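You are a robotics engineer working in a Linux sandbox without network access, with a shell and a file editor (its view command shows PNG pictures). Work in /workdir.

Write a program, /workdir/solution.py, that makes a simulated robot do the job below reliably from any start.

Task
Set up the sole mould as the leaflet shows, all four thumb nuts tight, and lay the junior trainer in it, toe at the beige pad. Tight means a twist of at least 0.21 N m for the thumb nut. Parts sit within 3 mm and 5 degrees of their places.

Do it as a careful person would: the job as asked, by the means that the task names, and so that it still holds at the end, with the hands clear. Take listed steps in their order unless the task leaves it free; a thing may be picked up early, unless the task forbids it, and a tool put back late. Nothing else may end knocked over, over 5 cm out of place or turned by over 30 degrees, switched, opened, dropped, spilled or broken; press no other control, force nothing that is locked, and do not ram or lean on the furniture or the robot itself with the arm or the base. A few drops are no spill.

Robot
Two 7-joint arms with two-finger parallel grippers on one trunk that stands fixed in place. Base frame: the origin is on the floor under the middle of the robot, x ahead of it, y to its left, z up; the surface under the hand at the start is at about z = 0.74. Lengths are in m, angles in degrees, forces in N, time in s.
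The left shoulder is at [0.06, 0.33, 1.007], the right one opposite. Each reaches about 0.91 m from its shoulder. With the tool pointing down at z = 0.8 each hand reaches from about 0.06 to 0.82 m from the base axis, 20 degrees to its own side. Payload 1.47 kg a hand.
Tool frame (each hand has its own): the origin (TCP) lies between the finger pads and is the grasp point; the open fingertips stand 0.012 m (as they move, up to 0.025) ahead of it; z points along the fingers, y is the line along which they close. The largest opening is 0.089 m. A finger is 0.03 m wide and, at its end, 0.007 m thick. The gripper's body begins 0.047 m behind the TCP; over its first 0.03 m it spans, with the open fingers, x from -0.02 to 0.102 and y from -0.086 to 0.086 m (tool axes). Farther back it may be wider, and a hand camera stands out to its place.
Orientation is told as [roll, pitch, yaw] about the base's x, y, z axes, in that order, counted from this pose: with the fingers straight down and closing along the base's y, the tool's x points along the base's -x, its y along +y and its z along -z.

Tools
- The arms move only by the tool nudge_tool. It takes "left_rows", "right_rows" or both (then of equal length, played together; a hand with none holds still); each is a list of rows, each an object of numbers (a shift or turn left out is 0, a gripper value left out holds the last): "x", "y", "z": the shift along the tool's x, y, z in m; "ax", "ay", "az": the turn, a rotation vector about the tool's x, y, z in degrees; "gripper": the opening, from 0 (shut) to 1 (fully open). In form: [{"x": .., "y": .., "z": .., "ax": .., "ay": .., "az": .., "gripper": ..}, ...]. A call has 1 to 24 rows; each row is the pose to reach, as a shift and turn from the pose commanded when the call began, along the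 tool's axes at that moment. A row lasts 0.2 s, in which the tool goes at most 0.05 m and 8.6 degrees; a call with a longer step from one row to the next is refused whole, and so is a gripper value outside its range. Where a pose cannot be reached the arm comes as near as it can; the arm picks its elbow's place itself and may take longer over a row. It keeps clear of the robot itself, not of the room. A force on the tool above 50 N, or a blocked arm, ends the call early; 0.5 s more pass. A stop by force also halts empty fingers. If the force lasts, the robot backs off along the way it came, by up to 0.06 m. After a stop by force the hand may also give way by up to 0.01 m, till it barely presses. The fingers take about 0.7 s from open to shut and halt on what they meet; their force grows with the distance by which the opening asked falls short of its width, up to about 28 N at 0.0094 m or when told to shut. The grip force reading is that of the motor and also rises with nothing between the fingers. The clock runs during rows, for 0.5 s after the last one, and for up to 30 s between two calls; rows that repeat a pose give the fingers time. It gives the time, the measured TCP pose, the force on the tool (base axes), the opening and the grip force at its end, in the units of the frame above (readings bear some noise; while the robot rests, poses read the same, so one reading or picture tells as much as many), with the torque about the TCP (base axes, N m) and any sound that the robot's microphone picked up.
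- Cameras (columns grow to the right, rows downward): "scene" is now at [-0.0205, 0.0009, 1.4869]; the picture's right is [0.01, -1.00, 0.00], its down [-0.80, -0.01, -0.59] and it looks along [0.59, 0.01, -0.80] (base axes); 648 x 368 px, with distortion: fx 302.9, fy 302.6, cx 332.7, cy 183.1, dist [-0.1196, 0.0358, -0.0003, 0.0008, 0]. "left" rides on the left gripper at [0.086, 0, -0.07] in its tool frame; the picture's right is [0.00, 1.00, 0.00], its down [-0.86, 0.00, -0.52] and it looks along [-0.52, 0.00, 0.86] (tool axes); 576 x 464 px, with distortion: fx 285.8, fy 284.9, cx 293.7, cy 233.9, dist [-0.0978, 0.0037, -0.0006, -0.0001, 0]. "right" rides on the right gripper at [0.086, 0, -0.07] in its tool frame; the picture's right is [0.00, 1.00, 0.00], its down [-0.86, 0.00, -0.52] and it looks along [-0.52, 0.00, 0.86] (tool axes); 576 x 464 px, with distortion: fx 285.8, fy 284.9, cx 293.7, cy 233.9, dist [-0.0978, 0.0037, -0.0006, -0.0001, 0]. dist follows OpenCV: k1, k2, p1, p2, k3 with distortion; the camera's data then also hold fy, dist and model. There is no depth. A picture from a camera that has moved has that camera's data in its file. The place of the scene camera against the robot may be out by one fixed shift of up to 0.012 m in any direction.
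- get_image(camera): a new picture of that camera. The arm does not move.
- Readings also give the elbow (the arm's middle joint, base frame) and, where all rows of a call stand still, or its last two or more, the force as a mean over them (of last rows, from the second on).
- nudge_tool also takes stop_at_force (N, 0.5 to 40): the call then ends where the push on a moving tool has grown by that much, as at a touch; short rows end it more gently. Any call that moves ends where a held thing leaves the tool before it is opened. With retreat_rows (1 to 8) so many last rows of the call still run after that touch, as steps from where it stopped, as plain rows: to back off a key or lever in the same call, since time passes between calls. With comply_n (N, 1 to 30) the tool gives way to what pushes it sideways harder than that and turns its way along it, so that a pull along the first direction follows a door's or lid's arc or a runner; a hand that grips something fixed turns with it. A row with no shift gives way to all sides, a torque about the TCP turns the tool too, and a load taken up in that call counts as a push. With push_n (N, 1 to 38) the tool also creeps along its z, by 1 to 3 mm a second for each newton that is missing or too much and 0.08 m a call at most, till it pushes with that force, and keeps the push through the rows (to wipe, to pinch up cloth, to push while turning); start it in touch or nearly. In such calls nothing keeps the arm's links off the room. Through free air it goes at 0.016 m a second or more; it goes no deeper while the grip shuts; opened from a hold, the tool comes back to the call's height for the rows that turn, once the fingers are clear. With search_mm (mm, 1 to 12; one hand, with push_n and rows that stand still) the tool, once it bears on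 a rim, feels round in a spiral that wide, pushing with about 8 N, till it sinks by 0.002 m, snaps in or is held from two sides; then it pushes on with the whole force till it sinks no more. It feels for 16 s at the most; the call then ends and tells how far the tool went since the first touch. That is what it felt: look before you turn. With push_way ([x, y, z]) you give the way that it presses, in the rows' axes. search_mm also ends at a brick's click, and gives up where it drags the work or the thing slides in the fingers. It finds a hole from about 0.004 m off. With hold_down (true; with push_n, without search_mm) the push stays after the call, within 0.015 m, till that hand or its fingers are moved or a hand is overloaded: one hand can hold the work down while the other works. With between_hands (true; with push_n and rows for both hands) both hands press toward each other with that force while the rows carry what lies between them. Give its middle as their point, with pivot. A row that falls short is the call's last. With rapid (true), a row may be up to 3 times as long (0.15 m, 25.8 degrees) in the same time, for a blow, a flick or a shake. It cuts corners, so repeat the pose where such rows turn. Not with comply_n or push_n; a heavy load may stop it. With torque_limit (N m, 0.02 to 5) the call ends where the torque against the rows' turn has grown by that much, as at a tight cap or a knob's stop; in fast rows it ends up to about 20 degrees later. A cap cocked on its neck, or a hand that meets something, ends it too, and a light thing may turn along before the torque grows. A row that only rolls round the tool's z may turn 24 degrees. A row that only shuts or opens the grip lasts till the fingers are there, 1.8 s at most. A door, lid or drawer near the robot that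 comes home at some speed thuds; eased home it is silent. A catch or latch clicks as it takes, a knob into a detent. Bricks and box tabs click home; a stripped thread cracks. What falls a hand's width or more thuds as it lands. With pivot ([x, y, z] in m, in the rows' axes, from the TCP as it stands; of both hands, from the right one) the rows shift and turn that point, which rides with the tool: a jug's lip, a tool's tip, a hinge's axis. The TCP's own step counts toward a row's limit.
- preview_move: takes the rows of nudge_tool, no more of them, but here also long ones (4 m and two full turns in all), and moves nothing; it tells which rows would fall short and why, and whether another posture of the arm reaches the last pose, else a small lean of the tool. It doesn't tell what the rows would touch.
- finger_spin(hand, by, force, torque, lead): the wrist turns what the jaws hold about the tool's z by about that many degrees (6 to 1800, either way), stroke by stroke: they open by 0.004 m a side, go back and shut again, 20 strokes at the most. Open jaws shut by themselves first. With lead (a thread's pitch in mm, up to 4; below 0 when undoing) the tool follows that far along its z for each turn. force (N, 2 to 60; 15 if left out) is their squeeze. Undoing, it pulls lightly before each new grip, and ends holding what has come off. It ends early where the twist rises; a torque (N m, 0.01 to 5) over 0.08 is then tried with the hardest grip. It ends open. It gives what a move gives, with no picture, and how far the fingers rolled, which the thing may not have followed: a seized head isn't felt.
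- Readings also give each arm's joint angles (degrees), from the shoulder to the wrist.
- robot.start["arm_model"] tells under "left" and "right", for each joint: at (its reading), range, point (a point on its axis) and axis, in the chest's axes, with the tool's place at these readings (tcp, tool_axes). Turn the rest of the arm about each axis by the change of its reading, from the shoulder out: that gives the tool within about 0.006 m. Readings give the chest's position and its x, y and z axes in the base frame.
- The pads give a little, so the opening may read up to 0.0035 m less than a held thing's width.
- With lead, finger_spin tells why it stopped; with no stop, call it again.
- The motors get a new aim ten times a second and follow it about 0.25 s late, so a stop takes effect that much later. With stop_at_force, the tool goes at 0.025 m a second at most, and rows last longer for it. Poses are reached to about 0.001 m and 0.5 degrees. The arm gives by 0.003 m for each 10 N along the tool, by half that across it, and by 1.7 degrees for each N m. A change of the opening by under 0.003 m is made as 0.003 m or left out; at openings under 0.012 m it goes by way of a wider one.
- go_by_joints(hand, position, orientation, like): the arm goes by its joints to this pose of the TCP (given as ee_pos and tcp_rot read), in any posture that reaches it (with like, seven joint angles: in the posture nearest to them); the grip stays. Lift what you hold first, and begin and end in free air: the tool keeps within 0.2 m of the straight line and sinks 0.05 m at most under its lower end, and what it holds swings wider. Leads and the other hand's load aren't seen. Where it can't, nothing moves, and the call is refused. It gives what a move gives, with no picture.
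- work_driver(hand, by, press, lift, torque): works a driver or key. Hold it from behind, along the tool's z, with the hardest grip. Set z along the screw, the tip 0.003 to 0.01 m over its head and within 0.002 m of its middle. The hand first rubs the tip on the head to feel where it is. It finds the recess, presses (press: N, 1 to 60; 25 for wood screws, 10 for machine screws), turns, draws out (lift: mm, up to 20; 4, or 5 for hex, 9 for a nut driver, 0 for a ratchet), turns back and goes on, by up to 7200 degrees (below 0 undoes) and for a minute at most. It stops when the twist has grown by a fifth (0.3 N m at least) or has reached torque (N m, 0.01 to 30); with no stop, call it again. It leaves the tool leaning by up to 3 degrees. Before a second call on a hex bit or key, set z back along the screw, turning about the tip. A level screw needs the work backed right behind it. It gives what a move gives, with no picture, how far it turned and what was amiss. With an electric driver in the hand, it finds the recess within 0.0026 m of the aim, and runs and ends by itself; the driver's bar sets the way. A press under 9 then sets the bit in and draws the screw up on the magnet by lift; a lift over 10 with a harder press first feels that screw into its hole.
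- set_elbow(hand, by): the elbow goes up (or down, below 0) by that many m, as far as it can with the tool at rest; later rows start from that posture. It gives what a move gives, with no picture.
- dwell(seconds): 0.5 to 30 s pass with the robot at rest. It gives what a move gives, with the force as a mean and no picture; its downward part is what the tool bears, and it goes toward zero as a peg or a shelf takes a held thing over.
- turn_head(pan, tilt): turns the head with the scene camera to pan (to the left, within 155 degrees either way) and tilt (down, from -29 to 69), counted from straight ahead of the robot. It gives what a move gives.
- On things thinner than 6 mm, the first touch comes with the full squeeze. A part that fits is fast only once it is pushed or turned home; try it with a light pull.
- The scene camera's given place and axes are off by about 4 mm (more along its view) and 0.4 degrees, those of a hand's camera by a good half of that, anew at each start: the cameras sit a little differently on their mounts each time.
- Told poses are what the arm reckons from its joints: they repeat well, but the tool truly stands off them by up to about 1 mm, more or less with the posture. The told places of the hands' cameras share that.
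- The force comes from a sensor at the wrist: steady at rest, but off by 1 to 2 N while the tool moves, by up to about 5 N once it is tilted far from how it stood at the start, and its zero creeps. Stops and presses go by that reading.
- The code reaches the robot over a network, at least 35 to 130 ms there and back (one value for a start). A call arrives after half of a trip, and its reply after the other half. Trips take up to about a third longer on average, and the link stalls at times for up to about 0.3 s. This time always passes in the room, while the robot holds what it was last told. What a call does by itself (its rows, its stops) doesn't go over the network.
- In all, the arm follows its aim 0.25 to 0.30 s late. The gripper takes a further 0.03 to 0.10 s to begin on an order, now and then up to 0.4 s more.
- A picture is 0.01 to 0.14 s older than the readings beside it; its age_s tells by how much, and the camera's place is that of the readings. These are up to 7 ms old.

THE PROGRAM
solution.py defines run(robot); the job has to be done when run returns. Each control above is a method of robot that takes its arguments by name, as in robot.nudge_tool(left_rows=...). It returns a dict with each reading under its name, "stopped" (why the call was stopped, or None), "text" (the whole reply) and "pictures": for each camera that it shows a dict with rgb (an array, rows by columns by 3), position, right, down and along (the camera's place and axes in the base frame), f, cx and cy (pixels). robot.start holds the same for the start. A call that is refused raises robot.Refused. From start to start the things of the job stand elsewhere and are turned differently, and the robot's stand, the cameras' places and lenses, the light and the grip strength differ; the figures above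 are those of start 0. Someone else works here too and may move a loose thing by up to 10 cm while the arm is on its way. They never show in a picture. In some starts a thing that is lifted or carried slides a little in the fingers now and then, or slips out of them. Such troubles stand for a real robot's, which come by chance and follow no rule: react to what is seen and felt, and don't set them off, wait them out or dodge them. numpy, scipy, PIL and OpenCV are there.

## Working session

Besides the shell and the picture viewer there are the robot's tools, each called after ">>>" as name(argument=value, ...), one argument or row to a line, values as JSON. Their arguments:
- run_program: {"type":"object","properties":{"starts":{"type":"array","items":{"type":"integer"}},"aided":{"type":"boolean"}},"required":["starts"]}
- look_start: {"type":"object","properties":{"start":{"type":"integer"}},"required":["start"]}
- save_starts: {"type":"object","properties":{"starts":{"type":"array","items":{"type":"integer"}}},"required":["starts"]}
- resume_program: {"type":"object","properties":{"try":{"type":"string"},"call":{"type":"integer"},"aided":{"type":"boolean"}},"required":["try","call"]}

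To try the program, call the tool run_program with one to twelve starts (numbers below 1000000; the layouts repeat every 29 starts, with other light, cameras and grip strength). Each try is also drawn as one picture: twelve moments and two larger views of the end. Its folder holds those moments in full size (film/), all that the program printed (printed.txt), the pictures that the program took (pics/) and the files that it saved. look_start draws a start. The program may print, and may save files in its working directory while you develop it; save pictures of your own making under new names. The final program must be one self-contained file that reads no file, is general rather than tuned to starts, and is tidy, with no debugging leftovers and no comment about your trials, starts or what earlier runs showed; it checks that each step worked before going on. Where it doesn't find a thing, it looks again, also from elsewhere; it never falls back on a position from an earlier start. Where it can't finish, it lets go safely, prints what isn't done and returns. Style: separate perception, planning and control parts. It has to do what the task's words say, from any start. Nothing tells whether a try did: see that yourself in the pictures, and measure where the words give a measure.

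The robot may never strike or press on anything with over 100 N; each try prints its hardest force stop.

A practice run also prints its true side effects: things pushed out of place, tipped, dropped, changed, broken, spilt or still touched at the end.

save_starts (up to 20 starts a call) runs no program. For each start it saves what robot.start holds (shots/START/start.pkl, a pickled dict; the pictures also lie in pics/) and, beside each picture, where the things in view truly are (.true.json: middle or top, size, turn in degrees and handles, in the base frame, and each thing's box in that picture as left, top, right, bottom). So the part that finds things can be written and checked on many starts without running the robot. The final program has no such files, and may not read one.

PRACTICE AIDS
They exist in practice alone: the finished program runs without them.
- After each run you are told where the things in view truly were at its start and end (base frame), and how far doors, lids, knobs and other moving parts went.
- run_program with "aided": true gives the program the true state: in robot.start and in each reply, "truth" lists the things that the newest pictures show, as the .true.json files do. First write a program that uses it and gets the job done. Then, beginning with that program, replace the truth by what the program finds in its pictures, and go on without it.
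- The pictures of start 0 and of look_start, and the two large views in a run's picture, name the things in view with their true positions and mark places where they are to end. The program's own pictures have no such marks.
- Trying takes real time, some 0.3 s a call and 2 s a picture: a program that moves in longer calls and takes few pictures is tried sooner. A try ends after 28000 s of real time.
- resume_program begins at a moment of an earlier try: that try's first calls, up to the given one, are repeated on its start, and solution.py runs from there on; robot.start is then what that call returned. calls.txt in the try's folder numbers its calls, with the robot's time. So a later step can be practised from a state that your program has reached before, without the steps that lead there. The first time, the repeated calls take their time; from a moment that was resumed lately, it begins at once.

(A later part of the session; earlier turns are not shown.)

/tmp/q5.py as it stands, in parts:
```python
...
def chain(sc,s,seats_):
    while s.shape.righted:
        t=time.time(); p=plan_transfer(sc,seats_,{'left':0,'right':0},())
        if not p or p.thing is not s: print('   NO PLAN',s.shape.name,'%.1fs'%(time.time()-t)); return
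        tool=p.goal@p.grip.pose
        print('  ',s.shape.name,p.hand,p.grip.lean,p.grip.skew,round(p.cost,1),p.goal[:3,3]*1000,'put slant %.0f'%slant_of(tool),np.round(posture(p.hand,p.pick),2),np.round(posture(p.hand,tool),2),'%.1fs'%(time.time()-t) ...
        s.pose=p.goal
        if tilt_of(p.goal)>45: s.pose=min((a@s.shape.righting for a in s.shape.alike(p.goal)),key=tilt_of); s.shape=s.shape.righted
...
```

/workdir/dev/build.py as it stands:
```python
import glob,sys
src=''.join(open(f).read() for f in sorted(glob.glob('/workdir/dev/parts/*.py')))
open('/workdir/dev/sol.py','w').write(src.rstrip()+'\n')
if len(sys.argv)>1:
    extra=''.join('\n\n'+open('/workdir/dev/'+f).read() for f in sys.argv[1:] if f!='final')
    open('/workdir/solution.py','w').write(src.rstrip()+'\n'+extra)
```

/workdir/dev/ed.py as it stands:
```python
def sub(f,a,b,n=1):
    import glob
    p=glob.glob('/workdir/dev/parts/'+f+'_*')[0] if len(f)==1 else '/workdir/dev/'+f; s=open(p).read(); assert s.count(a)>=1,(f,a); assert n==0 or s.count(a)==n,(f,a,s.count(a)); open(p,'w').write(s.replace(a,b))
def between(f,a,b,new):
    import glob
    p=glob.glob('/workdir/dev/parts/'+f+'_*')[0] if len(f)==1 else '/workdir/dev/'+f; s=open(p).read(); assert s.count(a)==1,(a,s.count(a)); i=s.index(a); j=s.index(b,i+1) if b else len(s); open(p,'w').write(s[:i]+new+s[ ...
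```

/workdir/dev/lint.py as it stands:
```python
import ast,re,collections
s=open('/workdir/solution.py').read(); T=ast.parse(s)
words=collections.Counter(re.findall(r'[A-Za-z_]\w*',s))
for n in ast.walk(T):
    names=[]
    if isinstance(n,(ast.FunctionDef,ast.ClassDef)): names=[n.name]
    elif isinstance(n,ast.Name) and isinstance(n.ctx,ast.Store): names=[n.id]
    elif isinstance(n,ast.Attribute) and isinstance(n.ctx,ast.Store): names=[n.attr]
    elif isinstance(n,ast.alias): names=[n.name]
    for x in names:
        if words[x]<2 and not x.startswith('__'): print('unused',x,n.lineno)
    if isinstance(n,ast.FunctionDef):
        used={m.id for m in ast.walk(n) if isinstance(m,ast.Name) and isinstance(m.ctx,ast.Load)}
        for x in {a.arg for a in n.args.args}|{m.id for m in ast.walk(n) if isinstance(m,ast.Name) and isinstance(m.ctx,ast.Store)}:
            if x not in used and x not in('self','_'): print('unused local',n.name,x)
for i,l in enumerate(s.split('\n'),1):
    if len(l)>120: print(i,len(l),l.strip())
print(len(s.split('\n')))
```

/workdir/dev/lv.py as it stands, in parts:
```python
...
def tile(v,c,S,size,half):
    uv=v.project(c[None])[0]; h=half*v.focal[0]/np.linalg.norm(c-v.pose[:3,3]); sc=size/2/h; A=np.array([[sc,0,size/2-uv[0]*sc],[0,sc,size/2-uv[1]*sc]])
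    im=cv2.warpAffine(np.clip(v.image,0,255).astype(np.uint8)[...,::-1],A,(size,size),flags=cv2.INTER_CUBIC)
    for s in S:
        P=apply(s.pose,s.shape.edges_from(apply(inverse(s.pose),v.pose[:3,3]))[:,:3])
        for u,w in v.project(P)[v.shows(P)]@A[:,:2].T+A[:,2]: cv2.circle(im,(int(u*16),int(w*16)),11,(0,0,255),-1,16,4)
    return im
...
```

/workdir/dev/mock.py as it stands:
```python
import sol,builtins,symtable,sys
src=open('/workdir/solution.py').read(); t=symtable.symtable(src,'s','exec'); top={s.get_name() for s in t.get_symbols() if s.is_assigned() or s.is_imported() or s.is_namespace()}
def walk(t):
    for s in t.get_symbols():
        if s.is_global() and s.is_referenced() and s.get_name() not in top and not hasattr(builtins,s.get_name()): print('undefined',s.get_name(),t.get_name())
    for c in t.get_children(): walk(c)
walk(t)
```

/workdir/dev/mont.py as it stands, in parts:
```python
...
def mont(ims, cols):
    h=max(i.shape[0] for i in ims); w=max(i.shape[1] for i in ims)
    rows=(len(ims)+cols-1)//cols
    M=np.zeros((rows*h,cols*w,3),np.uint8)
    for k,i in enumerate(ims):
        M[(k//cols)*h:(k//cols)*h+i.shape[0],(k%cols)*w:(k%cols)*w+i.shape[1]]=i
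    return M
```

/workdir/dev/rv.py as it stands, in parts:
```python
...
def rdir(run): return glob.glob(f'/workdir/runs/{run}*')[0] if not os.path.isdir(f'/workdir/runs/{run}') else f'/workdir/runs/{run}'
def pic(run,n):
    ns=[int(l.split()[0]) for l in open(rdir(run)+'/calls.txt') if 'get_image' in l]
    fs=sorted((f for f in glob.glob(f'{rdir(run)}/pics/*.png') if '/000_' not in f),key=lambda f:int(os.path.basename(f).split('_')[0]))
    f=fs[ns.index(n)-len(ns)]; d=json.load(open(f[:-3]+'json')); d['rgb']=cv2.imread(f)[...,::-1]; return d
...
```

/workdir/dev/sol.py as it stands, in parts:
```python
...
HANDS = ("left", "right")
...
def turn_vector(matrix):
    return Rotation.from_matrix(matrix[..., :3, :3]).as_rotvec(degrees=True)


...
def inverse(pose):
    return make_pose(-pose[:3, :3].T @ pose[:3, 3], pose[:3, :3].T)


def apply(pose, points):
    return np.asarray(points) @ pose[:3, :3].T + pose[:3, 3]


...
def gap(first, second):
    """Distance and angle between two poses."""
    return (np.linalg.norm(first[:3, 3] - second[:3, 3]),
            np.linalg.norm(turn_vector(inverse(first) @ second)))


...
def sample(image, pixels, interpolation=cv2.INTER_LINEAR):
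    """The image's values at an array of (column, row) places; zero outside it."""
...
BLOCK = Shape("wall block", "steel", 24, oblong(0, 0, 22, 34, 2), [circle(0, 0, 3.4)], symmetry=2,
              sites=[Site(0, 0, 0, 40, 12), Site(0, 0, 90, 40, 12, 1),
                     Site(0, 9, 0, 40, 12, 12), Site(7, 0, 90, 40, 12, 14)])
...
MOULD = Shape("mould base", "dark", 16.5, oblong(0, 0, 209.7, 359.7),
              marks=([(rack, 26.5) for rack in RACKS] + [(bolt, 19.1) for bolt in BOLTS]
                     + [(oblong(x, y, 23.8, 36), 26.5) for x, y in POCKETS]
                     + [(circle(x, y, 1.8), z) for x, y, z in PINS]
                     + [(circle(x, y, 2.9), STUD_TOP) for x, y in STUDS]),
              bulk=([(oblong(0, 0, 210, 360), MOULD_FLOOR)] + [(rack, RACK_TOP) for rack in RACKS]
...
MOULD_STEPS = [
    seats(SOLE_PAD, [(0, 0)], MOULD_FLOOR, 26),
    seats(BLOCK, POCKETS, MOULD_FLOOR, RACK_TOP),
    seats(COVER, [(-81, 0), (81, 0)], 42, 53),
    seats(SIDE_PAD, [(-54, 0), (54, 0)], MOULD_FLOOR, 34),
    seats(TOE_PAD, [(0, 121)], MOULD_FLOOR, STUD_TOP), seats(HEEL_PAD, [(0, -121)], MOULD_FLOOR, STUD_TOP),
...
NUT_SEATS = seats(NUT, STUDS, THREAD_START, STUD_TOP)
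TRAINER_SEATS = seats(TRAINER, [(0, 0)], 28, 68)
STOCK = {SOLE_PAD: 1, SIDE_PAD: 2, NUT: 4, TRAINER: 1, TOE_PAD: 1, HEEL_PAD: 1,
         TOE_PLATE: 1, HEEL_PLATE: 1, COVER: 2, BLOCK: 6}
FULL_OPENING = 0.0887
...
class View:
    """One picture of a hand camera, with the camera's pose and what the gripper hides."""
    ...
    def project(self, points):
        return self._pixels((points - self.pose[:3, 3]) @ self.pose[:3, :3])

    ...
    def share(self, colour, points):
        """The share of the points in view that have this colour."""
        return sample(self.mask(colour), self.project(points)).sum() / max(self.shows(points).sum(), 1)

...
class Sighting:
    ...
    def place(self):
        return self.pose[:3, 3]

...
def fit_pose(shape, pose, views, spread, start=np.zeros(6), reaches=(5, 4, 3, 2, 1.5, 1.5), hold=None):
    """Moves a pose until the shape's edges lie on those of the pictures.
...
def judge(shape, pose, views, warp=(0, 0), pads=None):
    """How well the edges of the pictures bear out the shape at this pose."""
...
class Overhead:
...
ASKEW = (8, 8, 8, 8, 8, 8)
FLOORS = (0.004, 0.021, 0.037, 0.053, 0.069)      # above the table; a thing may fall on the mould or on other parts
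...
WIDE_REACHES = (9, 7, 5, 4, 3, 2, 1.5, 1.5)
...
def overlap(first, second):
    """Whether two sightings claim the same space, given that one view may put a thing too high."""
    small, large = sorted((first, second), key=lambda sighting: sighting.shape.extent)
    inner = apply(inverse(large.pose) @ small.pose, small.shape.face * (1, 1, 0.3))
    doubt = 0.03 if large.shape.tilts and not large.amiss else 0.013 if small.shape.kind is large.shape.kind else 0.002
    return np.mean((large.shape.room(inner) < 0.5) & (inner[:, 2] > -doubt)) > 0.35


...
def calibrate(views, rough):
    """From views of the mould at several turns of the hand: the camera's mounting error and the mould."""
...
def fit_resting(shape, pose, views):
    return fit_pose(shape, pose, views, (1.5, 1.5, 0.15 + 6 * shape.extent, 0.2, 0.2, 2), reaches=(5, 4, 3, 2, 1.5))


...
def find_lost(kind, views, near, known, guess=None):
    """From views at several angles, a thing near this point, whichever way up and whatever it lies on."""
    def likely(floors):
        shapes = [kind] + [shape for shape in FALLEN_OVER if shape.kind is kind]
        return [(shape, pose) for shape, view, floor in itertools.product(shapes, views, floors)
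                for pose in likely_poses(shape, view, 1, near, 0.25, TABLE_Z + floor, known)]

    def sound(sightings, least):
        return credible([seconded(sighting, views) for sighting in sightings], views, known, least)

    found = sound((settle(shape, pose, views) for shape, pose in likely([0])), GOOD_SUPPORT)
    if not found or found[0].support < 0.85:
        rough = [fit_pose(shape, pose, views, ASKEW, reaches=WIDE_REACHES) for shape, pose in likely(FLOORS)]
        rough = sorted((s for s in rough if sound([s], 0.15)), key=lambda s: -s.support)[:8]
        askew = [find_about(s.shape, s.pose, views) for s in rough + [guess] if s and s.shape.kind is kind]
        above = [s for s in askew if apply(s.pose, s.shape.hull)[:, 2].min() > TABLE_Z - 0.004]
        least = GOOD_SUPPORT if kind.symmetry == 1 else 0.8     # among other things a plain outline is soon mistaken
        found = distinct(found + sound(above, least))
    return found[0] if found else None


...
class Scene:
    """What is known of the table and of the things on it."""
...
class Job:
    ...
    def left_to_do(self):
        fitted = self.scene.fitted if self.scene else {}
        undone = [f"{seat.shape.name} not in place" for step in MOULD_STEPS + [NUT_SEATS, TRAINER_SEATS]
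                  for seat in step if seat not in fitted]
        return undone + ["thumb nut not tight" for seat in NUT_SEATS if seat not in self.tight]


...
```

```bash
cd /workdir/dev; python3 build.py final; cat > off.py <<'E'
from rv import *; import time
def calls(run): return [int(l.split()[0]) for l in open(rdir(run)+'/calls.txt') if 'get_image' in l]
def survey(run):
    f=f'/workdir/tmp/sv_{run}.pkl'; ns=calls(run); views,moulds,arms=[],{},{}
    for k,hand in enumerate(HANDS):
        wide=[View(pic(run,n),FULL_OPENING) for n in ns[8*k:8*k+3]]; col=np.median([v.table_colour for v in wide],axis=0)
        rough=(moulds.get('left') or next(filter(None,map(find_mould,wide[::-1])))).pose
        close=[View(pic(run,n),FULL_OPENING,table_colour=col) for n in ns[8*k+3:8*k+8]]
        mount,moulds[hand]=calibrate([v for v in wide+close if judge(MOULD,rough,[v]).shown>0.55],rough)
        for v in wide: v.pose=v.told@mount
        views+=wide; arms[hand]=(mount,col)
    return Scene(views,moulds),arms
def vw(run,n,arms,hand,opening=FULL_OPENING): return View(pic(run,n),opening,*arms[hand])
E
cat > t52.py <<'E'
from off import *; from lv import tile
run='027_start207'; sc,arms=survey(run); print(calls(run)[14:30],{h:(m[:3,3]*1000,turn_vector(m)) for h,(m,c) in arms.items()})
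seat=MOULD_STEPS[1][1]; poses=[sc.moulds['left']@s.pose for s in MOULD_STEPS[1]]; P=min(poses,key=lambda p:np.linalg.norm(p[:2,3]-(.555,.09))); print(P[:3,3])
ims=[]
for n,o in ((66,.022),(70,.028),(72,.0887),(74,.0887),(76,.0887),(79,.0887)):
    if n not in calls(run): print('no',n); continue
    v=vw(run,n,arms,'left',o); f=fit_resting(BLOCK,P,[v]); print(n,f.support,f.shown,(f.place-P[:3,3])*1000,gap(f.pose,P),v.share('steel',apply(f.pose,BLOCK.face)),np.median(sample(v.tone,v.project(apply(f.pose,BLOCK.face))),axis=0))
    ims.append(tile(v,apply(P,BLOCK.middle),[f],260,0.04))
cv2.imwrite('/workdir/tmp/a.png',mont(ims,5))
E
./py t52.py
```

```text
[37, 39, 41, 43, 49, 52, 55, 58, 60, 66, 72, 74, 76, 79, 81, 83] {'left': (array([ 2.43, -2.57,  0.08]), array([-0.28, -0.01, -0.11])), 'right': (array([ 1.43,  0.87, -0.64]), array([ 0.03, -0.02,  0.17]))}
[0.55 0.09 0.76]
66 0.10909090909090909 0.7052631578947368 [ 0.04 -0.9   0.01] (np.float64(0.0009009444490927228), np.float64(0.5337246894706333)) 0.31621779057017546 [ 0.43  0.   -0.58]
no 70
72 1.0 1.0 [-0.07 -0.35 -0.01] (np.float64(0.0003583478336821044), np.float64(0.6314223312765793)) 1.0 [ 0.44 -0.01  0.05]
74 0.9916666666666667 1.0 [-0.25 -0.4  -0.01] (np.float64(0.00047712536446740315), np.float64(0.285090859113786)) 1.0 [ 0.43 -0.02 -0.05]
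76 1.0 1.0 [-0.04 -0.51 -0.01] (np.float64(0.000510396510234758), np.float64(0.7762796519610411)) 1.0 [ 0.43 -0.03  0.3 ]
79 1.0 1.0 [-0.03 -0.45 -0.02] (np.float64(0.00044890783981548426), np.float64(0.5734452705419726)) 1.0 [ 0.43 -0.02 -0.07]
```

View /workdir/tmp/a.png

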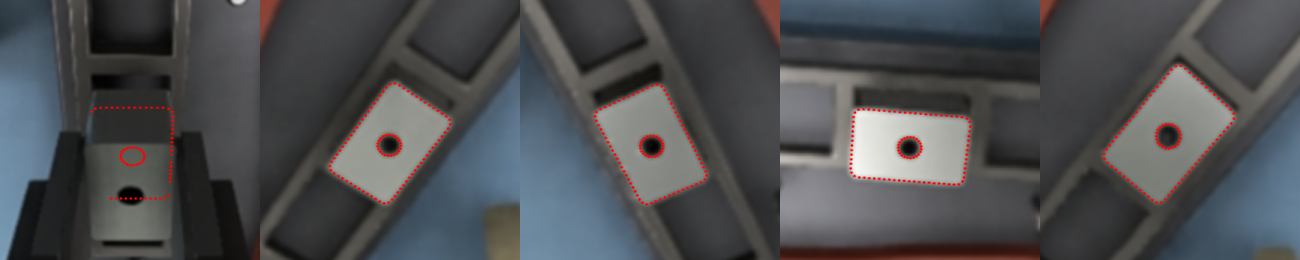

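```bash
cd /workdir/dev; cat > t53.py <<'E'
from off import *
run='027_start206'
ims=[cv2.resize(np.ascontiguousarray(pic(run,n)['rgb'][...,::-1]),None,fx=.75,fy=.75,interpolation=cv2.INTER_AREA) for n in (620,622,627,634,636,638)]
cv2.imwrite('/workdir/tmp/a.png',mont(ims,3))
E
./py t53.py; cat x_tr.py | head -60; cat skip.py drop.py
```

```text
def _do(self):
    arm=self.use('right')
    wide=[arm.look_from(p) for p in survey_poses('right')[:2]]
    th=Sighting(TRAINER,np.eye(4))
    def mk(y,low,lean):
        w=(66-0.32*low-12)*MM
        if lean==0:
            g=[make_pose((0,y*MM,low*MM+fingertip(w)),turn(UP*s)@HAND_DOWN) for s in (-90,90)]
            return min([th.pose@x for x in g],key=lambda p:abs(posture('right',p)[2]))
        R=turn((-lean,0,0))@turn(UP*90)@HAND_DOWN
        return th.pose@make_pose(np.array([0,y,low])*MM-R@(-0.015,0,fingertip(w)),R)
    def see(tag):
        v=arm.look(); T=[t for t in _S.get('last') or [] if t['name']=='junior trainer']
        L('SEE',tag,[(t['centre'],t['yaw'],t['tilt']) for t in T])
        if tag=='before' and T: th.pose=flat_pose(*T[0]['centre'][:2],TABLE_Z,T[0]['yaw'])
    see('before')
    for y,low,lean in ((-22,55,0),(-22,45,0),(-22,35,0),(-23.5,55,0),(-20.5,55,0),(-22,50,0),(-22,55,30),(-22,40,30),(-22,25,30),(-22,15,40),(-22,6,45)):
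        p=mk(y,low,lean); up=raised(p,(125-low)*MM)
        arm.move(raised(arm.aim,0.02),up,opening=FULL_OPENING)
        see('before')
        p=mk(y,low,lean); up=raised(p,(125-low)*MM); arm.move(up)
        ok=arm.feel(p,0.004); z0=arm.pose[2,3]; f0=arm.reading('force'); t0=arm.reading('ft_torque'); z1=(arm.pose[2,3]-p[2,3])*1000
        arm.grip(0)
        rel=inverse(th.pose)@arm.pose
        L('PROBE',y,low,lean,'ok',ok,'w %.1f'%(arm.opening*1000),'tip z %.1f'%((rel[2,3]-fingertip(arm.opening))*1000),rel[:2,3]*1000,'short %.1f'%z1,'F',(arm.reading('force')-f0)@th.pose[:3,:3],rel[:3,0])
        a=arm.aim; arm.slide(raised(a,0.04),0.012); see('lifted')
        b=arm.aim; arm.follow([shifted(b,th.pose[:3,:3]@(d*.7,d*.7,0)) for d in (0.04,0.08,0.08,0.04,0,0)]*4); arm.follow([arm.aim]*24); arm.follow([arm.aim]*24)
        L('LIFTED w %.1f'%(arm.opening*1000),'F',(arm.reading('force')-f0)@th.pose[:3,:3],'T',(arm.reading('ft_torque')-t0)@th.pose[:3,:3])
        see('lifted')
        if arm.gripping: arm.feel(a,0.004,8)
        arm.grip(FULL_OPENING); arm.slide(up,0.01)
Job.do=_do
Job.left_to_do=lambda s:[]
# dev: skip a step that fails so that later ones are seen
_fill=Job.fill
def _fill2(self,step):
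    try: _fill(self,step)
    except Stuck as e: L('STUCK',e); print('STUCK',e)
Job.fill=_fill2
# dev: lets things go in mid-carry to practise the recovery
_MOST=45; _LONG=1500; _PD=globals().get('_PD',0.5); _DONE={}; _RNG=[]
STATIONS_ALL=STATIONS
_search=Job.search
def _search2(self,kind,last_seen=None):
    global STATIONS
    STATIONS=sorted(STATIONS_ALL,key=lambda s:np.linalg.norm(s-last_seen.place))[:2] if last_seen else STATIONS_ALL
    _search(self,kind,last_seen)
Job.search=_search2
_travel=Arm.travel
def _travel2(self,goal,points,obstacles,opening=None):
    job=_S['job']; load=job.load
    if not _RNG: _RNG.append(np.random.default_rng(int(abs(self.robot.start['left_ee_pos'][1])*1e4)+globals().get('_SEED',0)))
    if load and load.plan.seat.entry and _DONE.get(load.plan.seat.shape,-1)<len(job.scene.fitted):
        _DONE[load.plan.seat.shape]=len(job.scene.fitted)
        if _RNG[0].random()<_PD:
            rows=route(self.hand,self.aim,goal,self.roll,points,obstacles); k=int(_RNG[0].integers(0,len(rows)))*int(_RNG[0].random()>0.3)
            rows=(rows+rows[-1:]*3)[:k+4]
            if len(rows)>24: self.follow(rows[:-20]); rows=rows[-20:]
            self.follow(rows,[0]*(len(rows)-4)+[load.width+0.012]*4); self.grip(load.width+0.012); self.slide(raised(self.aim,0.03),0.015)
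            L('TESTDROP',load.shape.name,'at',(rows[-3]@load.hold)[:3,3]*1000)
            if load.shape.top>0.03: self.slide(raised(self.aim,0.03),0.015)
            raise Mishap('--- test drop')
    _travel(self,goal,points,obstacles,opening)
Arm.travel=_travel2
Job.tighten=lambda self,seat:None
```

View /workdir/tmp/a.png

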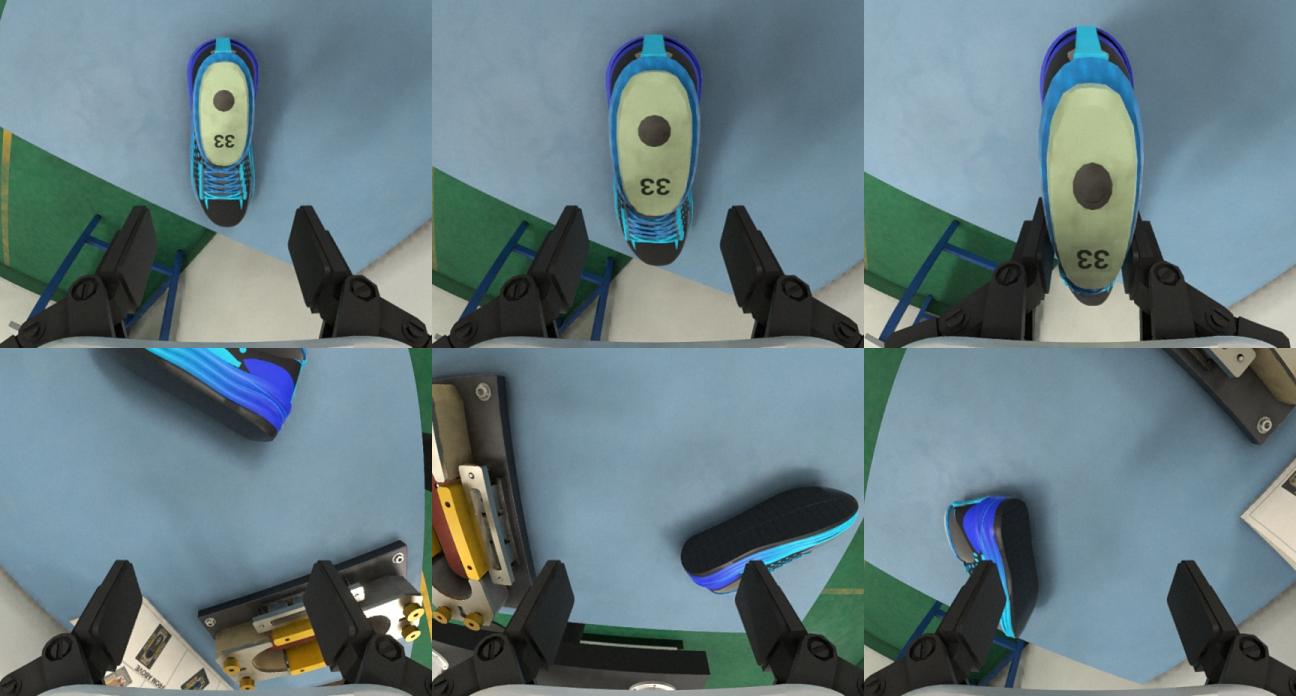

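```bash
cd /workdir/dev; cat > /tmp/e10.py <<'E'
from ed import *
sub('c','''    inner = apply(inverse(large.pose) @ small.pose, small.shape.face * (1, 1, 0.3))
''','''    level = 0.5 if large.shape is MOULD else 0.3        # a block's foot may be in a pocket
    inner = apply(inverse(large.pose) @ small.pose, small.shape.face * (1, 1, level))
''')
sub('c','''        rough = [fit_pose(shape, pose, views, ASKEW, reaches=WIDE_REACHES) for shape, pose in likely(FLOORS)]
''','''        seated = [(kind, mould.pose @ seat.pose) for mould in known if mould.shape is MOULD
                  for seat in ALL_SEATS if seat.shape is kind]
        rough = [fit_pose(shape, pose, views, ASKEW, reaches=WIDE_REACHES) for shape, pose in seated + likely(FLOORS)]
''')
sub('b','''STOCK = {''','''ALL_SEATS = [*itertools.chain(*MOULD_STEPS), *NUT_SEATS, *TRAINER_SEATS]
STOCK = {''')
sub('g','''        undone = [f"{seat.shape.name} not in place" for step in MOULD_STEPS + [NUT_SEATS, TRAINER_SEATS]
                  for seat in step if seat not in fitted]
''','''        undone = [f"{seat.shape.name} not in place" for seat in ALL_SEATS if seat not in fitted]
''')
E
./py /tmp/e10.py; python3 build.py; cat > t52.py <<'E'
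from off import *; from lv import tile
run='027_start207'; sc,arms=survey(run)
sc.loose=[t for t in sc.loose if np.linalg.norm(t.place[:2]-(.596,.575))>0.02]
V=[vw(run,n,arms,'left') for n in (72,74,76)]
t=time.time(); s=find_lost(BLOCK,V,np.array([.555,.09,.74]),sc.things); print(s and (s.shape.name,s.place,s.support),time.time()-t)
E
./py t52.py; cat > t53.py <<'E'
from off import *
run='027_start206'; sc,arms=survey(run); ns=[n for n in calls(run) if n>630]; print(ns[:15])
ims=[]
for n in ns[:12]:
    v=vw(run,n,arms,'right'); im=np.clip(v.image,0,255).astype(np.uint8)[...,::-1].copy()
    if n in ns[:4]+ns[4:6]:
        m=np.zeros_like(im); m[v.tone[...,2]<-1.5]=(0,0,255); m[v.tone[...,0]<-0.45]=(255,0,0); m[v.free==0]//=3
        ims+= [cv2.resize(x,None,fx=.55,fy=.55,interpolation=cv2.INTER_AREA) for x in (im,m)]
cv2.imwrite('/workdir/tmp/a.png',mont(ims,4))
E
./py t53.py
```

```text
('wall block', array([0.55, 0.09, 0.76]), np.float64(0.9972222222222222)) 28.895447254180908
[634, 636, 638, 641, 643, 645, 648, 650, 652, 655, 657, 659, 662, 664, 666]
```

View /workdir/tmp/a.png

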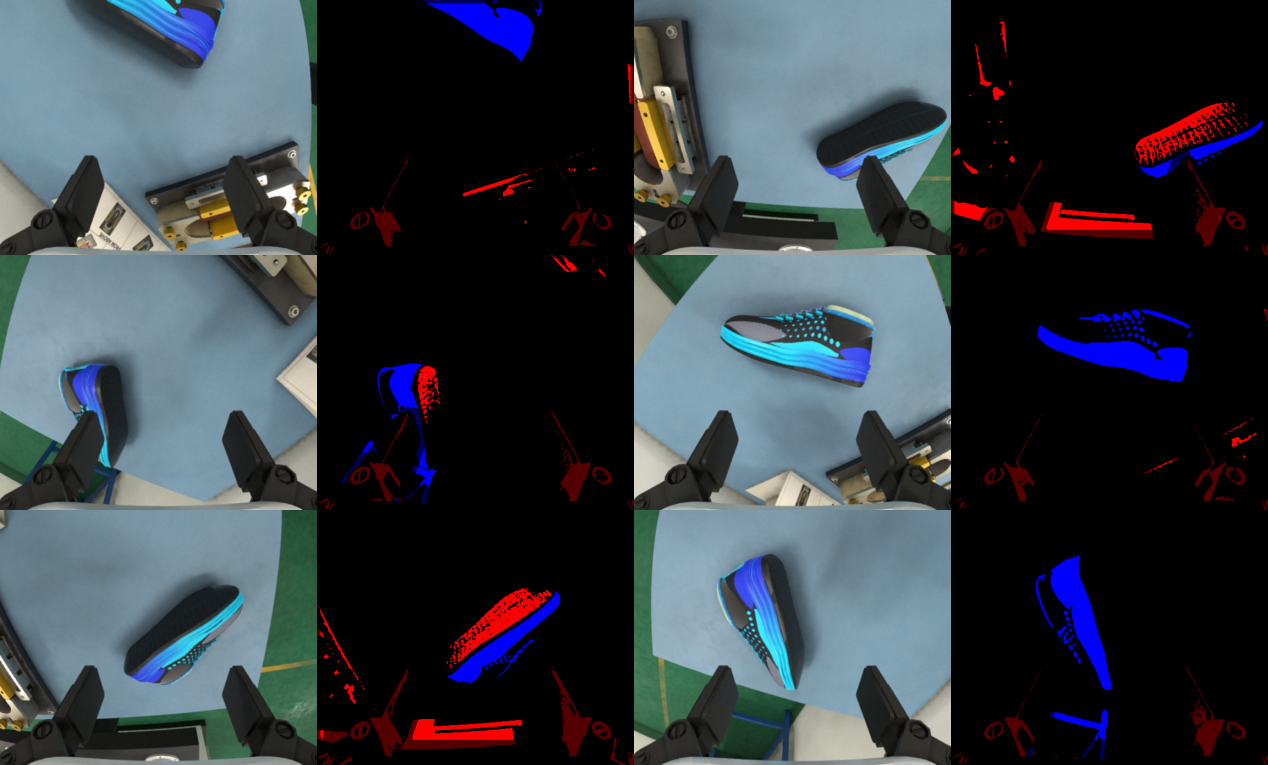

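```bash
cd /workdir/dev; ls; wc -l parts/*.py; diff -r parts parts_027 | head -80
```

```text
al.py
ba.py
build.py
colours.py
cv_.py
dbg.py
dl.sh
drop.py
drops.py
ed.py
exp1.py
exp2.py
fitbase.py
fitparts.py
fitpins.py
fv.py
lg.sh
lib0.py
lib1.py
lint.py
log.py
log_pre.py
lv.py
mkres.py
mock.py
mont.py
off.py
only_survey.py
orth.py
ov.py
parts
parts_021
parts_023
parts_024
parts_026pre
parts_027
py
refine.py
res.py
rm.py
rv.py
skip.py
sol.py
st.sh
t1.py
t10.py
t11.py
t12.py
t13.py
t14.py
t15.py
t16.py
t17.py
t18.py
t19.py
t2.py
t20.py
t21.py
t22.py
t23.py
t3.py
t30.py
t31.py
t32.py
t33.py
t4.py
t40.py
t41.py
t42.py
t43.py
t44.py
t45.py
t46.py
t47.py
t48.py
t49.py
t5.py
t50.py
t51.py
t52.py
t53.py
t6.py
t7.py
t8.py
t9.py
t_det.py
t_shoe.py
truth.py
up.py
x_cut.py
x_few.py
x_grip.py
x_nut.py
x_pd.py
x_tr.py
   117 parts/a_geometry.py
   391 parts/b_models.py
   664 parts/c_perception.py
   102 parts/d_kin.py
   356 parts/e_planner.py
   277 parts/f_control.py
   292 parts/g_job.py
  2199 total
diff -r parts/b_models.py parts_027/b_models.py
345d344
< ALL_SEATS = [*itertools.chain(*MOULD_STEPS), *NUT_SEATS, *TRAINER_SEATS]
diff -r parts/c_perception.py parts_027/c_perception.py
363,364c363
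<     level = 0.5 if large.shape is MOULD else 0.3        # a block's foot may be in a pocket
<     inner = apply(inverse(large.pose) @ small.pose, small.shape.face * (1, 1, level))
---
>     inner = apply(inverse(large.pose) @ small.pose, small.shape.face * (1, 1, 0.3))
564,566c563
<         seated = [(kind, mould.pose @ seat.pose) for mould in known if mould.shape is MOULD
<                   for seat in ALL_SEATS if seat.shape is kind]
<         rough = [fit_pose(shape, pose, views, ASKEW, reaches=WIDE_REACHES) for shape, pose in seated + likely(FLOORS)]
---
>         rough = [fit_pose(shape, pose, views, ASKEW, reaches=WIDE_REACHES) for shape, pose in likely(FLOORS)]
diff -r parts/g_job.py parts_027/g_job.py
278c278,279
<         undone = [f"{seat.shape.name} not in place" for seat in ALL_SEATS if seat not in fitted]
---
>         undone = [f"{seat.shape.name} not in place" for step in MOULD_STEPS + [NUT_SEATS, TRAINER_SEATS]
>                   for seat in step if seat not in fitted]
```

```bash
cd /workdir/dev; cat parts/g_job.py
```

```text
# ======================================================================================
# The job
# ======================================================================================


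class Stuck(Exception):
    """The job cannot go on."""


class Job:
    def __init__(self, robot):
        self.arms = {hand: Arm(robot, hand) for hand in HANDS}
        self.scene = None
        self.load = None
        self.tight = set()

    def do(self):
        self.survey()
        for shape in STOCK:
            self.search(shape)
        self.fill(MOULD_STEPS)
        self.review()
        self.fill(MOULD_STEPS + [NUT_SEATS])
        for seat in NUT_SEATS:
            self.tighten(seat)
        self.fill(MOULD_STEPS + [TRAINER_SEATS])

    # ---- getting about

    def go(self, arm, pose, opening=None):
        """Takes an empty hand to the pose, or as far above it as is clear."""
        obstacles = self.scene.obstacles() if self.scene else []
        points = np.vstack([gripper_points(arm.opening), gripper_points(opening or arm.opening)])
        arm.travel(lifted_clear(arm.hand, pose, points, obstacles), points, obstacles, opening)

    def park(self, arm):
        if gap(arm.pose, parking_pose(arm.hand))[0] > 0.02:
            try:
                self.go(arm, parking_pose(arm.hand))
            except Mishap:
                if gap(arm.pose, parking_pose(arm.hand))[0] > 0.05:
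                    raise
            arm.lift_elbow()

    def use(self, hand):
        """The arm of this hand, with the other one out of its way."""
        for arm in self.arms.values():
            if arm.hand != hand or arm.cramped or abs(arm.reading("joint angles")[2]) > 70:
                self.park(arm)
        return self.arms[hand]

    # ---- looking

    def survey(self):
        """Looks the table over with both hands, and sets each camera right against the mould."""
        views, moulds = [], {}
        for hand in HANDS:
            arm = self.use(hand)
            wide = [arm.look_from(pose) for pose in survey_poses(hand)]
            arm.table_colour = np.median([view.table_colour for view in wide], axis=0)
            rough = (moulds.get(HANDS[0]) or self.seek_mould(arm, wide)).pose
            close = [arm.look_from(pose) for pose in calibration_poses(hand, apply(rough, UP * MOULD.top))]
            useful = [view for view in wide + close if judge(MOULD, rough, [view]).shown > 0.55]
            arm.mount, moulds[hand] = calibrate(useful, rough)
            if moulds[hand].support < FAIR_SUPPORT:
                raise Stuck("the mould could not be measured")
            for view in wide:
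                view.pose = view.told @ arm.mount
            views += wide
        self.scene = Scene(views, moulds)

    @staticmethod
    def seek_mould(arm, views):
        elsewhere = (arm.look_from(camera_above(x, y, 0.38, 90 * side_of(arm.hand)))
                     for x, y in ((0.6, 0.02), (0.55, -0.12), (0.5, 0.25)))
        for view in itertools.chain(views[::-1], elsewhere):
            if mould := find_mould(view):
                return mould
        raise Stuck("the mould was not found")

    def look_round(self, point):
        """Pictures of the point from several sides, as far as the nearer hand gets there."""
        hand, views = HANDS[int(point[1] < 0)], []
        for pose in search_poses(hand, point):
            arm = self.use(hand)
            with suppress(Mishap):
                self.go(arm, pose, FULL_OPENING)
            views.append(arm.look())
        return views

    def search(self, kind, last_seen=None):
        """Looks for missing things of this kind: where one was last seen, then all over the table."""
        scene, points = self.scene, STATIONS
        if last_seen:
            points = [last_seen.place * (1, 1, 0) + UP * TABLE_Z]
            points += sorted(STATIONS, key=lambda station: np.linalg.norm(station - last_seen.place))
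        for point in itertools.takewhile(lambda _: scene.missing(kind), points):
            views = self.look_round(point)
            while scene.missing(kind) and (thing := find_lost(kind, views, point, scene.things, last_seen)):
                scene.loose.append(thing)

    def review(self):
        """Looks the mould over, and finds what has been knocked out of place in it."""
        for thing in self.scene.review(self.look_round(self.scene.fixtures[0].place + UP * 0.03)):
            self.search(thing.shape, thing)

    # ---- moving the parts

    def fill(self, steps):
        """Brings things into the seats, always those of the first step that is not complete."""
        scene, barred, hand, tries = self.scene, set(), HANDS[0], Counter()
        while empty := next(filter(None, (scene.empty(step, hand) for step in steps)), None):
            kind = empty[0].shape
            tries[kind] += 1
            if tries[kind] > 2 * STOCK[kind] + 14:
                raise Stuck(f"a {kind.name} could not be put in")
            if scene.missing(kind):
                self.search(kind)
                if scene.missing(kind):
                    raise Stuck(f"a {kind.name} was not found")
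                continue
            rolls = {hand: arm.roll for hand, arm in self.arms.items()}
            plan = plan_transfer(scene, empty, rolls, barred) or plan_transfer(scene, empty, rolls, ())
            if not plan:
                raise Stuck(f"no hand can take the {kind.name}")
            self.attempt(plan, empty if plan.seat in empty else [plan.seat], barred)
            hand = plan.hand

    def attempt(self, plan, seats, barred):
        """One try at a transfer, with a search for whatever goes astray and a look at what it may have hit."""
        missing, upsetting = {shape: self.scene.missing(shape) for shape in STOCK}, False
        try:
            self.transfer(plan, seats, barred)
        except Mishap:
            upsetting = bool(self.load and self.scene.fitted)
            self.empty_hand()
        for shape in STOCK:
            if self.scene.missing(shape) > missing[shape]:
                self.search(shape, plan.thing)
        if upsetting and not any(map(self.scene.missing, STOCK)):
            self.review()

    def transfer(self, plan, seats, barred):
        """Takes a thing to a seat or to a place on the table; a grip that does not come off is barred."""
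        arm, way = self.use(plan.hand), (plan.hand, plan.thing, plan.grip)
        plan = self.close_in(arm, plan, seats)
        barred.add(way)
        if not plan:
            raise Mishap("there is no room for that grip")
        self.take(arm, plan)
        if plan.seat.entry:
            seat, goal = self.bring(seats)
            self.load.insert(goal, seat.entry)
        else:
            goal = plan.goal
            self.lay_down(goal @ plan.grip.pose)
        self.release(goal)
        barred.discard(way)

    def close_in(self, arm, plan, seats):
        """Brings the open fingers just above the thing, looking on the way; gives the plan as it then is."""
        thing = plan.thing
        for back in (0.06, 0.0):
            above = lifted_clear(arm.hand, plan.pick, gripper_points(plan.opening), self.scene.obstacles())
            self.go(arm, above @ make_pose((0, 0, -back)), plan.opening)
            believed = thing.pose
            self.scene.check_up(arm.look(), thing, self.scene.moulds[arm.hand][2, 3])
            if thing not in self.scene.loose or gap(thing.pose, believed)[0] > 0.008:
                raise Mishap(f"the {thing.shape.name} has been moved")
            plan = plan_grip(self.scene, arm.hand, thing, plan.grip, seats, arm.roll)
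            if not plan:
                break
        return plan

    def take(self, arm, plan):
        above = raised(plan.pick, arm.aim[2, 3] - plan.pick[2, 3])
        arm.move(above, opening=plan.opening)
        if arm.feel(plan.pick, 0.004) or arm.pose[2, 3] - plan.pick[2, 3] < 0.002:
            arm.grip(0)
        load = Load(arm, plan)
        if not load.held or arm.opening > plan.opening - 0.003:
            arm.grip(plan.opening)
            arm.slide(above, 0.01)
            raise Mishap(f"the fingers did not close on the {plan.thing.shape.name}")
        self.load = load
        if not arm.slide(raised(arm.aim, LIFT), 0.012) or not load.held:
            raise Mishap(f"the {load.shape.name} did not come up")
        if load.shape.swings or (plan.grip.cost > AWKWARD and load.shape.extent > 0.05 and not load.shape.righted):
            load.measure()      # how low it hangs

    def bring(self, seats):
        """Carries the load over the best of the seats, as it is held."""
        load, arm = self.load, self.load.arm
        for _ in range(3):
            put = plan_put(self.scene, arm.hand, load.thing, load.grip, seats, arm.roll)
            if not put and stray(load.shape, load.hold, inverse(load.plan.grip.pose)) < 0.005:
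                put = 0, load.plan.seat, load.plan.goal
            if not put:
                break
            _, seat, goal = put
            load.carry(load.tool_for(raised(goal, seat.entry + HOVER)), self.scene.obstacles(without=load.thing))
            if not load.measure():
                return seat, goal
        raise Mishap(f"the {load.shape.name} cannot be put in as it is held")

    def lay_down(self, tool):
        """Takes the tool to this pose over the table, or until the load touches down."""
        load, arm = self.load, self.load.arm
        load.carry(tool, self.scene.obstacles(without=load.thing))
        arm.feel(raised(arm.aim, tool[2, 3] - arm.aim[2, 3]), 0.004)

    def release(self, pose):
        """Lets the load go and sees whether it rests in this pose; if not, it counts as missing."""
        load, self.load = self.load, None
        thing, shape = load.thing, load.shape
        thing.pose = load.pose
        if shape.righted and tilt_of(pose) > 45:
            pose = min((alike @ shape.righting for alike in shape.alike(pose)), key=tilt_of)
            thing.shape, thing.pose = shape.righted, pose
        held = load.arm.gripping
        load.let_go()
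        if seen := held and find_resting(thing.shape, pose, [load.arm.look()]):
            thing.pose = seen.pose
        else:
            self.scene.loose.remove(thing)

    def empty_hand(self):
        """Lays what the hand still holds on the table, or else notes that it has gone."""
        load = self.load
        if not load:
            return
        arm, pose = load.arm, load.pose
        arm.grip(0)
        if arm.gripping:
            pose, tool = plan_set_down(self.scene, load.plan, load.grip, arm.roll)
            with suppress(Mishap):
                self.lay_down(tool)
        self.release(pose)

    # ---- the nuts

    def reach_nut(self, seat, strokes, turned):
        """Brings the open fingers down round the nut in this seat."""
        arm = self.use(strokes.hand)
        spinner = Spinner(arm, self.scene.moulds[arm.hand] @ seat.pose, strokes, turned)
        self.go(arm, spinner.tool_at(0), spinner.opening)
        if not spinner.engage():
            spinner.leave()
            raise Stuck("the fingers do not get round a thumb nut")
        return spinner

    def tighten(self, seat):
        """Runs the nut down its stud stroke by stroke and draws it tight."""
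        plans = plan_strokes(self.scene, seat)
        if not plans:
            raise Stuck("no hand can turn one of the thumb nuts")
        quick, firm = plans
        spinner = self.reach_nut(seat, quick, 0.0)
        down = spinner.run_down()
        self.scene.fitted[seat].pose = spinner.nut_pose()
        if down and firm is not quick:
            spinner.leave()
            spinner = self.reach_nut(seat, firm, spinner.turned)
        if down and spinner.draw_tight():
            self.tight.add(seat)
        spinner.leave()
        if seat not in self.tight:
            raise Stuck("a thumb nut could not be tightened")

    def withdraw(self):
        self.empty_hand()
        for arm in self.arms.values():
            with suppress(Mishap):
                self.park(arm)

    def left_to_do(self):
        fitted = self.scene.fitted if self.scene else {}
        undone = [f"{seat.shape.name} not in place" for seat in ALL_SEATS if seat not in fitted]
        return undone + ["thumb nut not tight" for seat in NUT_SEATS if seat not in self.tight]


def run(robot):
    job = Job(robot)
    try:
        job.do()
    except (Stuck, Mishap, robot.Refused) as trouble:
        print(f"Stopped: {trouble}.")
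    job.withdraw()
    if undone := job.left_to_do():
        print("Not done: " + ", ".join(dict.fromkeys(undone)) + ".")
    else:
        print("The mould is set up and the trainer lies in it.")
```

```bash
cd /workdir/dev; python3 build.py final; python3 mock.py; python3 lint.py; wc -l ../solution.py; rm -rf parts_029; cp -r parts parts_029; cp ../solution.py sol_029.py; df -h /workdir | tail -1; ls /workdir
```

```text
unused numpy 15
unused local edges_from aloft
unused local edges_from aloft
2200
2199 ../solution.py
/dev/vda        252G  7.2G   74G   9% /
dev
pics
runs
shots
solution.py
start0
tmp
```

```bash
cd /workdir; sed -n 1,22p solution.py; grep -n "aloft" solution.py
```

```text
"""Set up the sole mould in the leaflet's order and lay the junior trainer in it.

The file has five parts: geometry, models of the things, perception, planning and control,
followed by the job itself. Poses are 4 x 4 matrices in the robot's base frame, lengths are
in metres (millimetres in the drawings of the parts) and angles in degrees.
"""
import itertools
from collections import Counter
from contextlib import suppress
from copy import copy
from dataclasses import dataclass, field, replace
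from functools import cache, cached_property

import cv2
import numpy as np
from scipy.interpolate import CubicSpline
from scipy.ndimage import maximum_filter1d
from scipy.spatial.transform import Rotation

# ======================================================================================
# Geometry
# ======================================================================================
275:    def edges_from(self, eye, aloft=False):
277:        if not aloft or self.extent > 0.03:
305:    def edges_from(self, eye, aloft=False):
333:    def edges_from(self, eye, aloft=False):
666:    edges = shape.edges_from(apply(inverse(pose), view.pose[:3, 3]), aloft=pads is not None)
```

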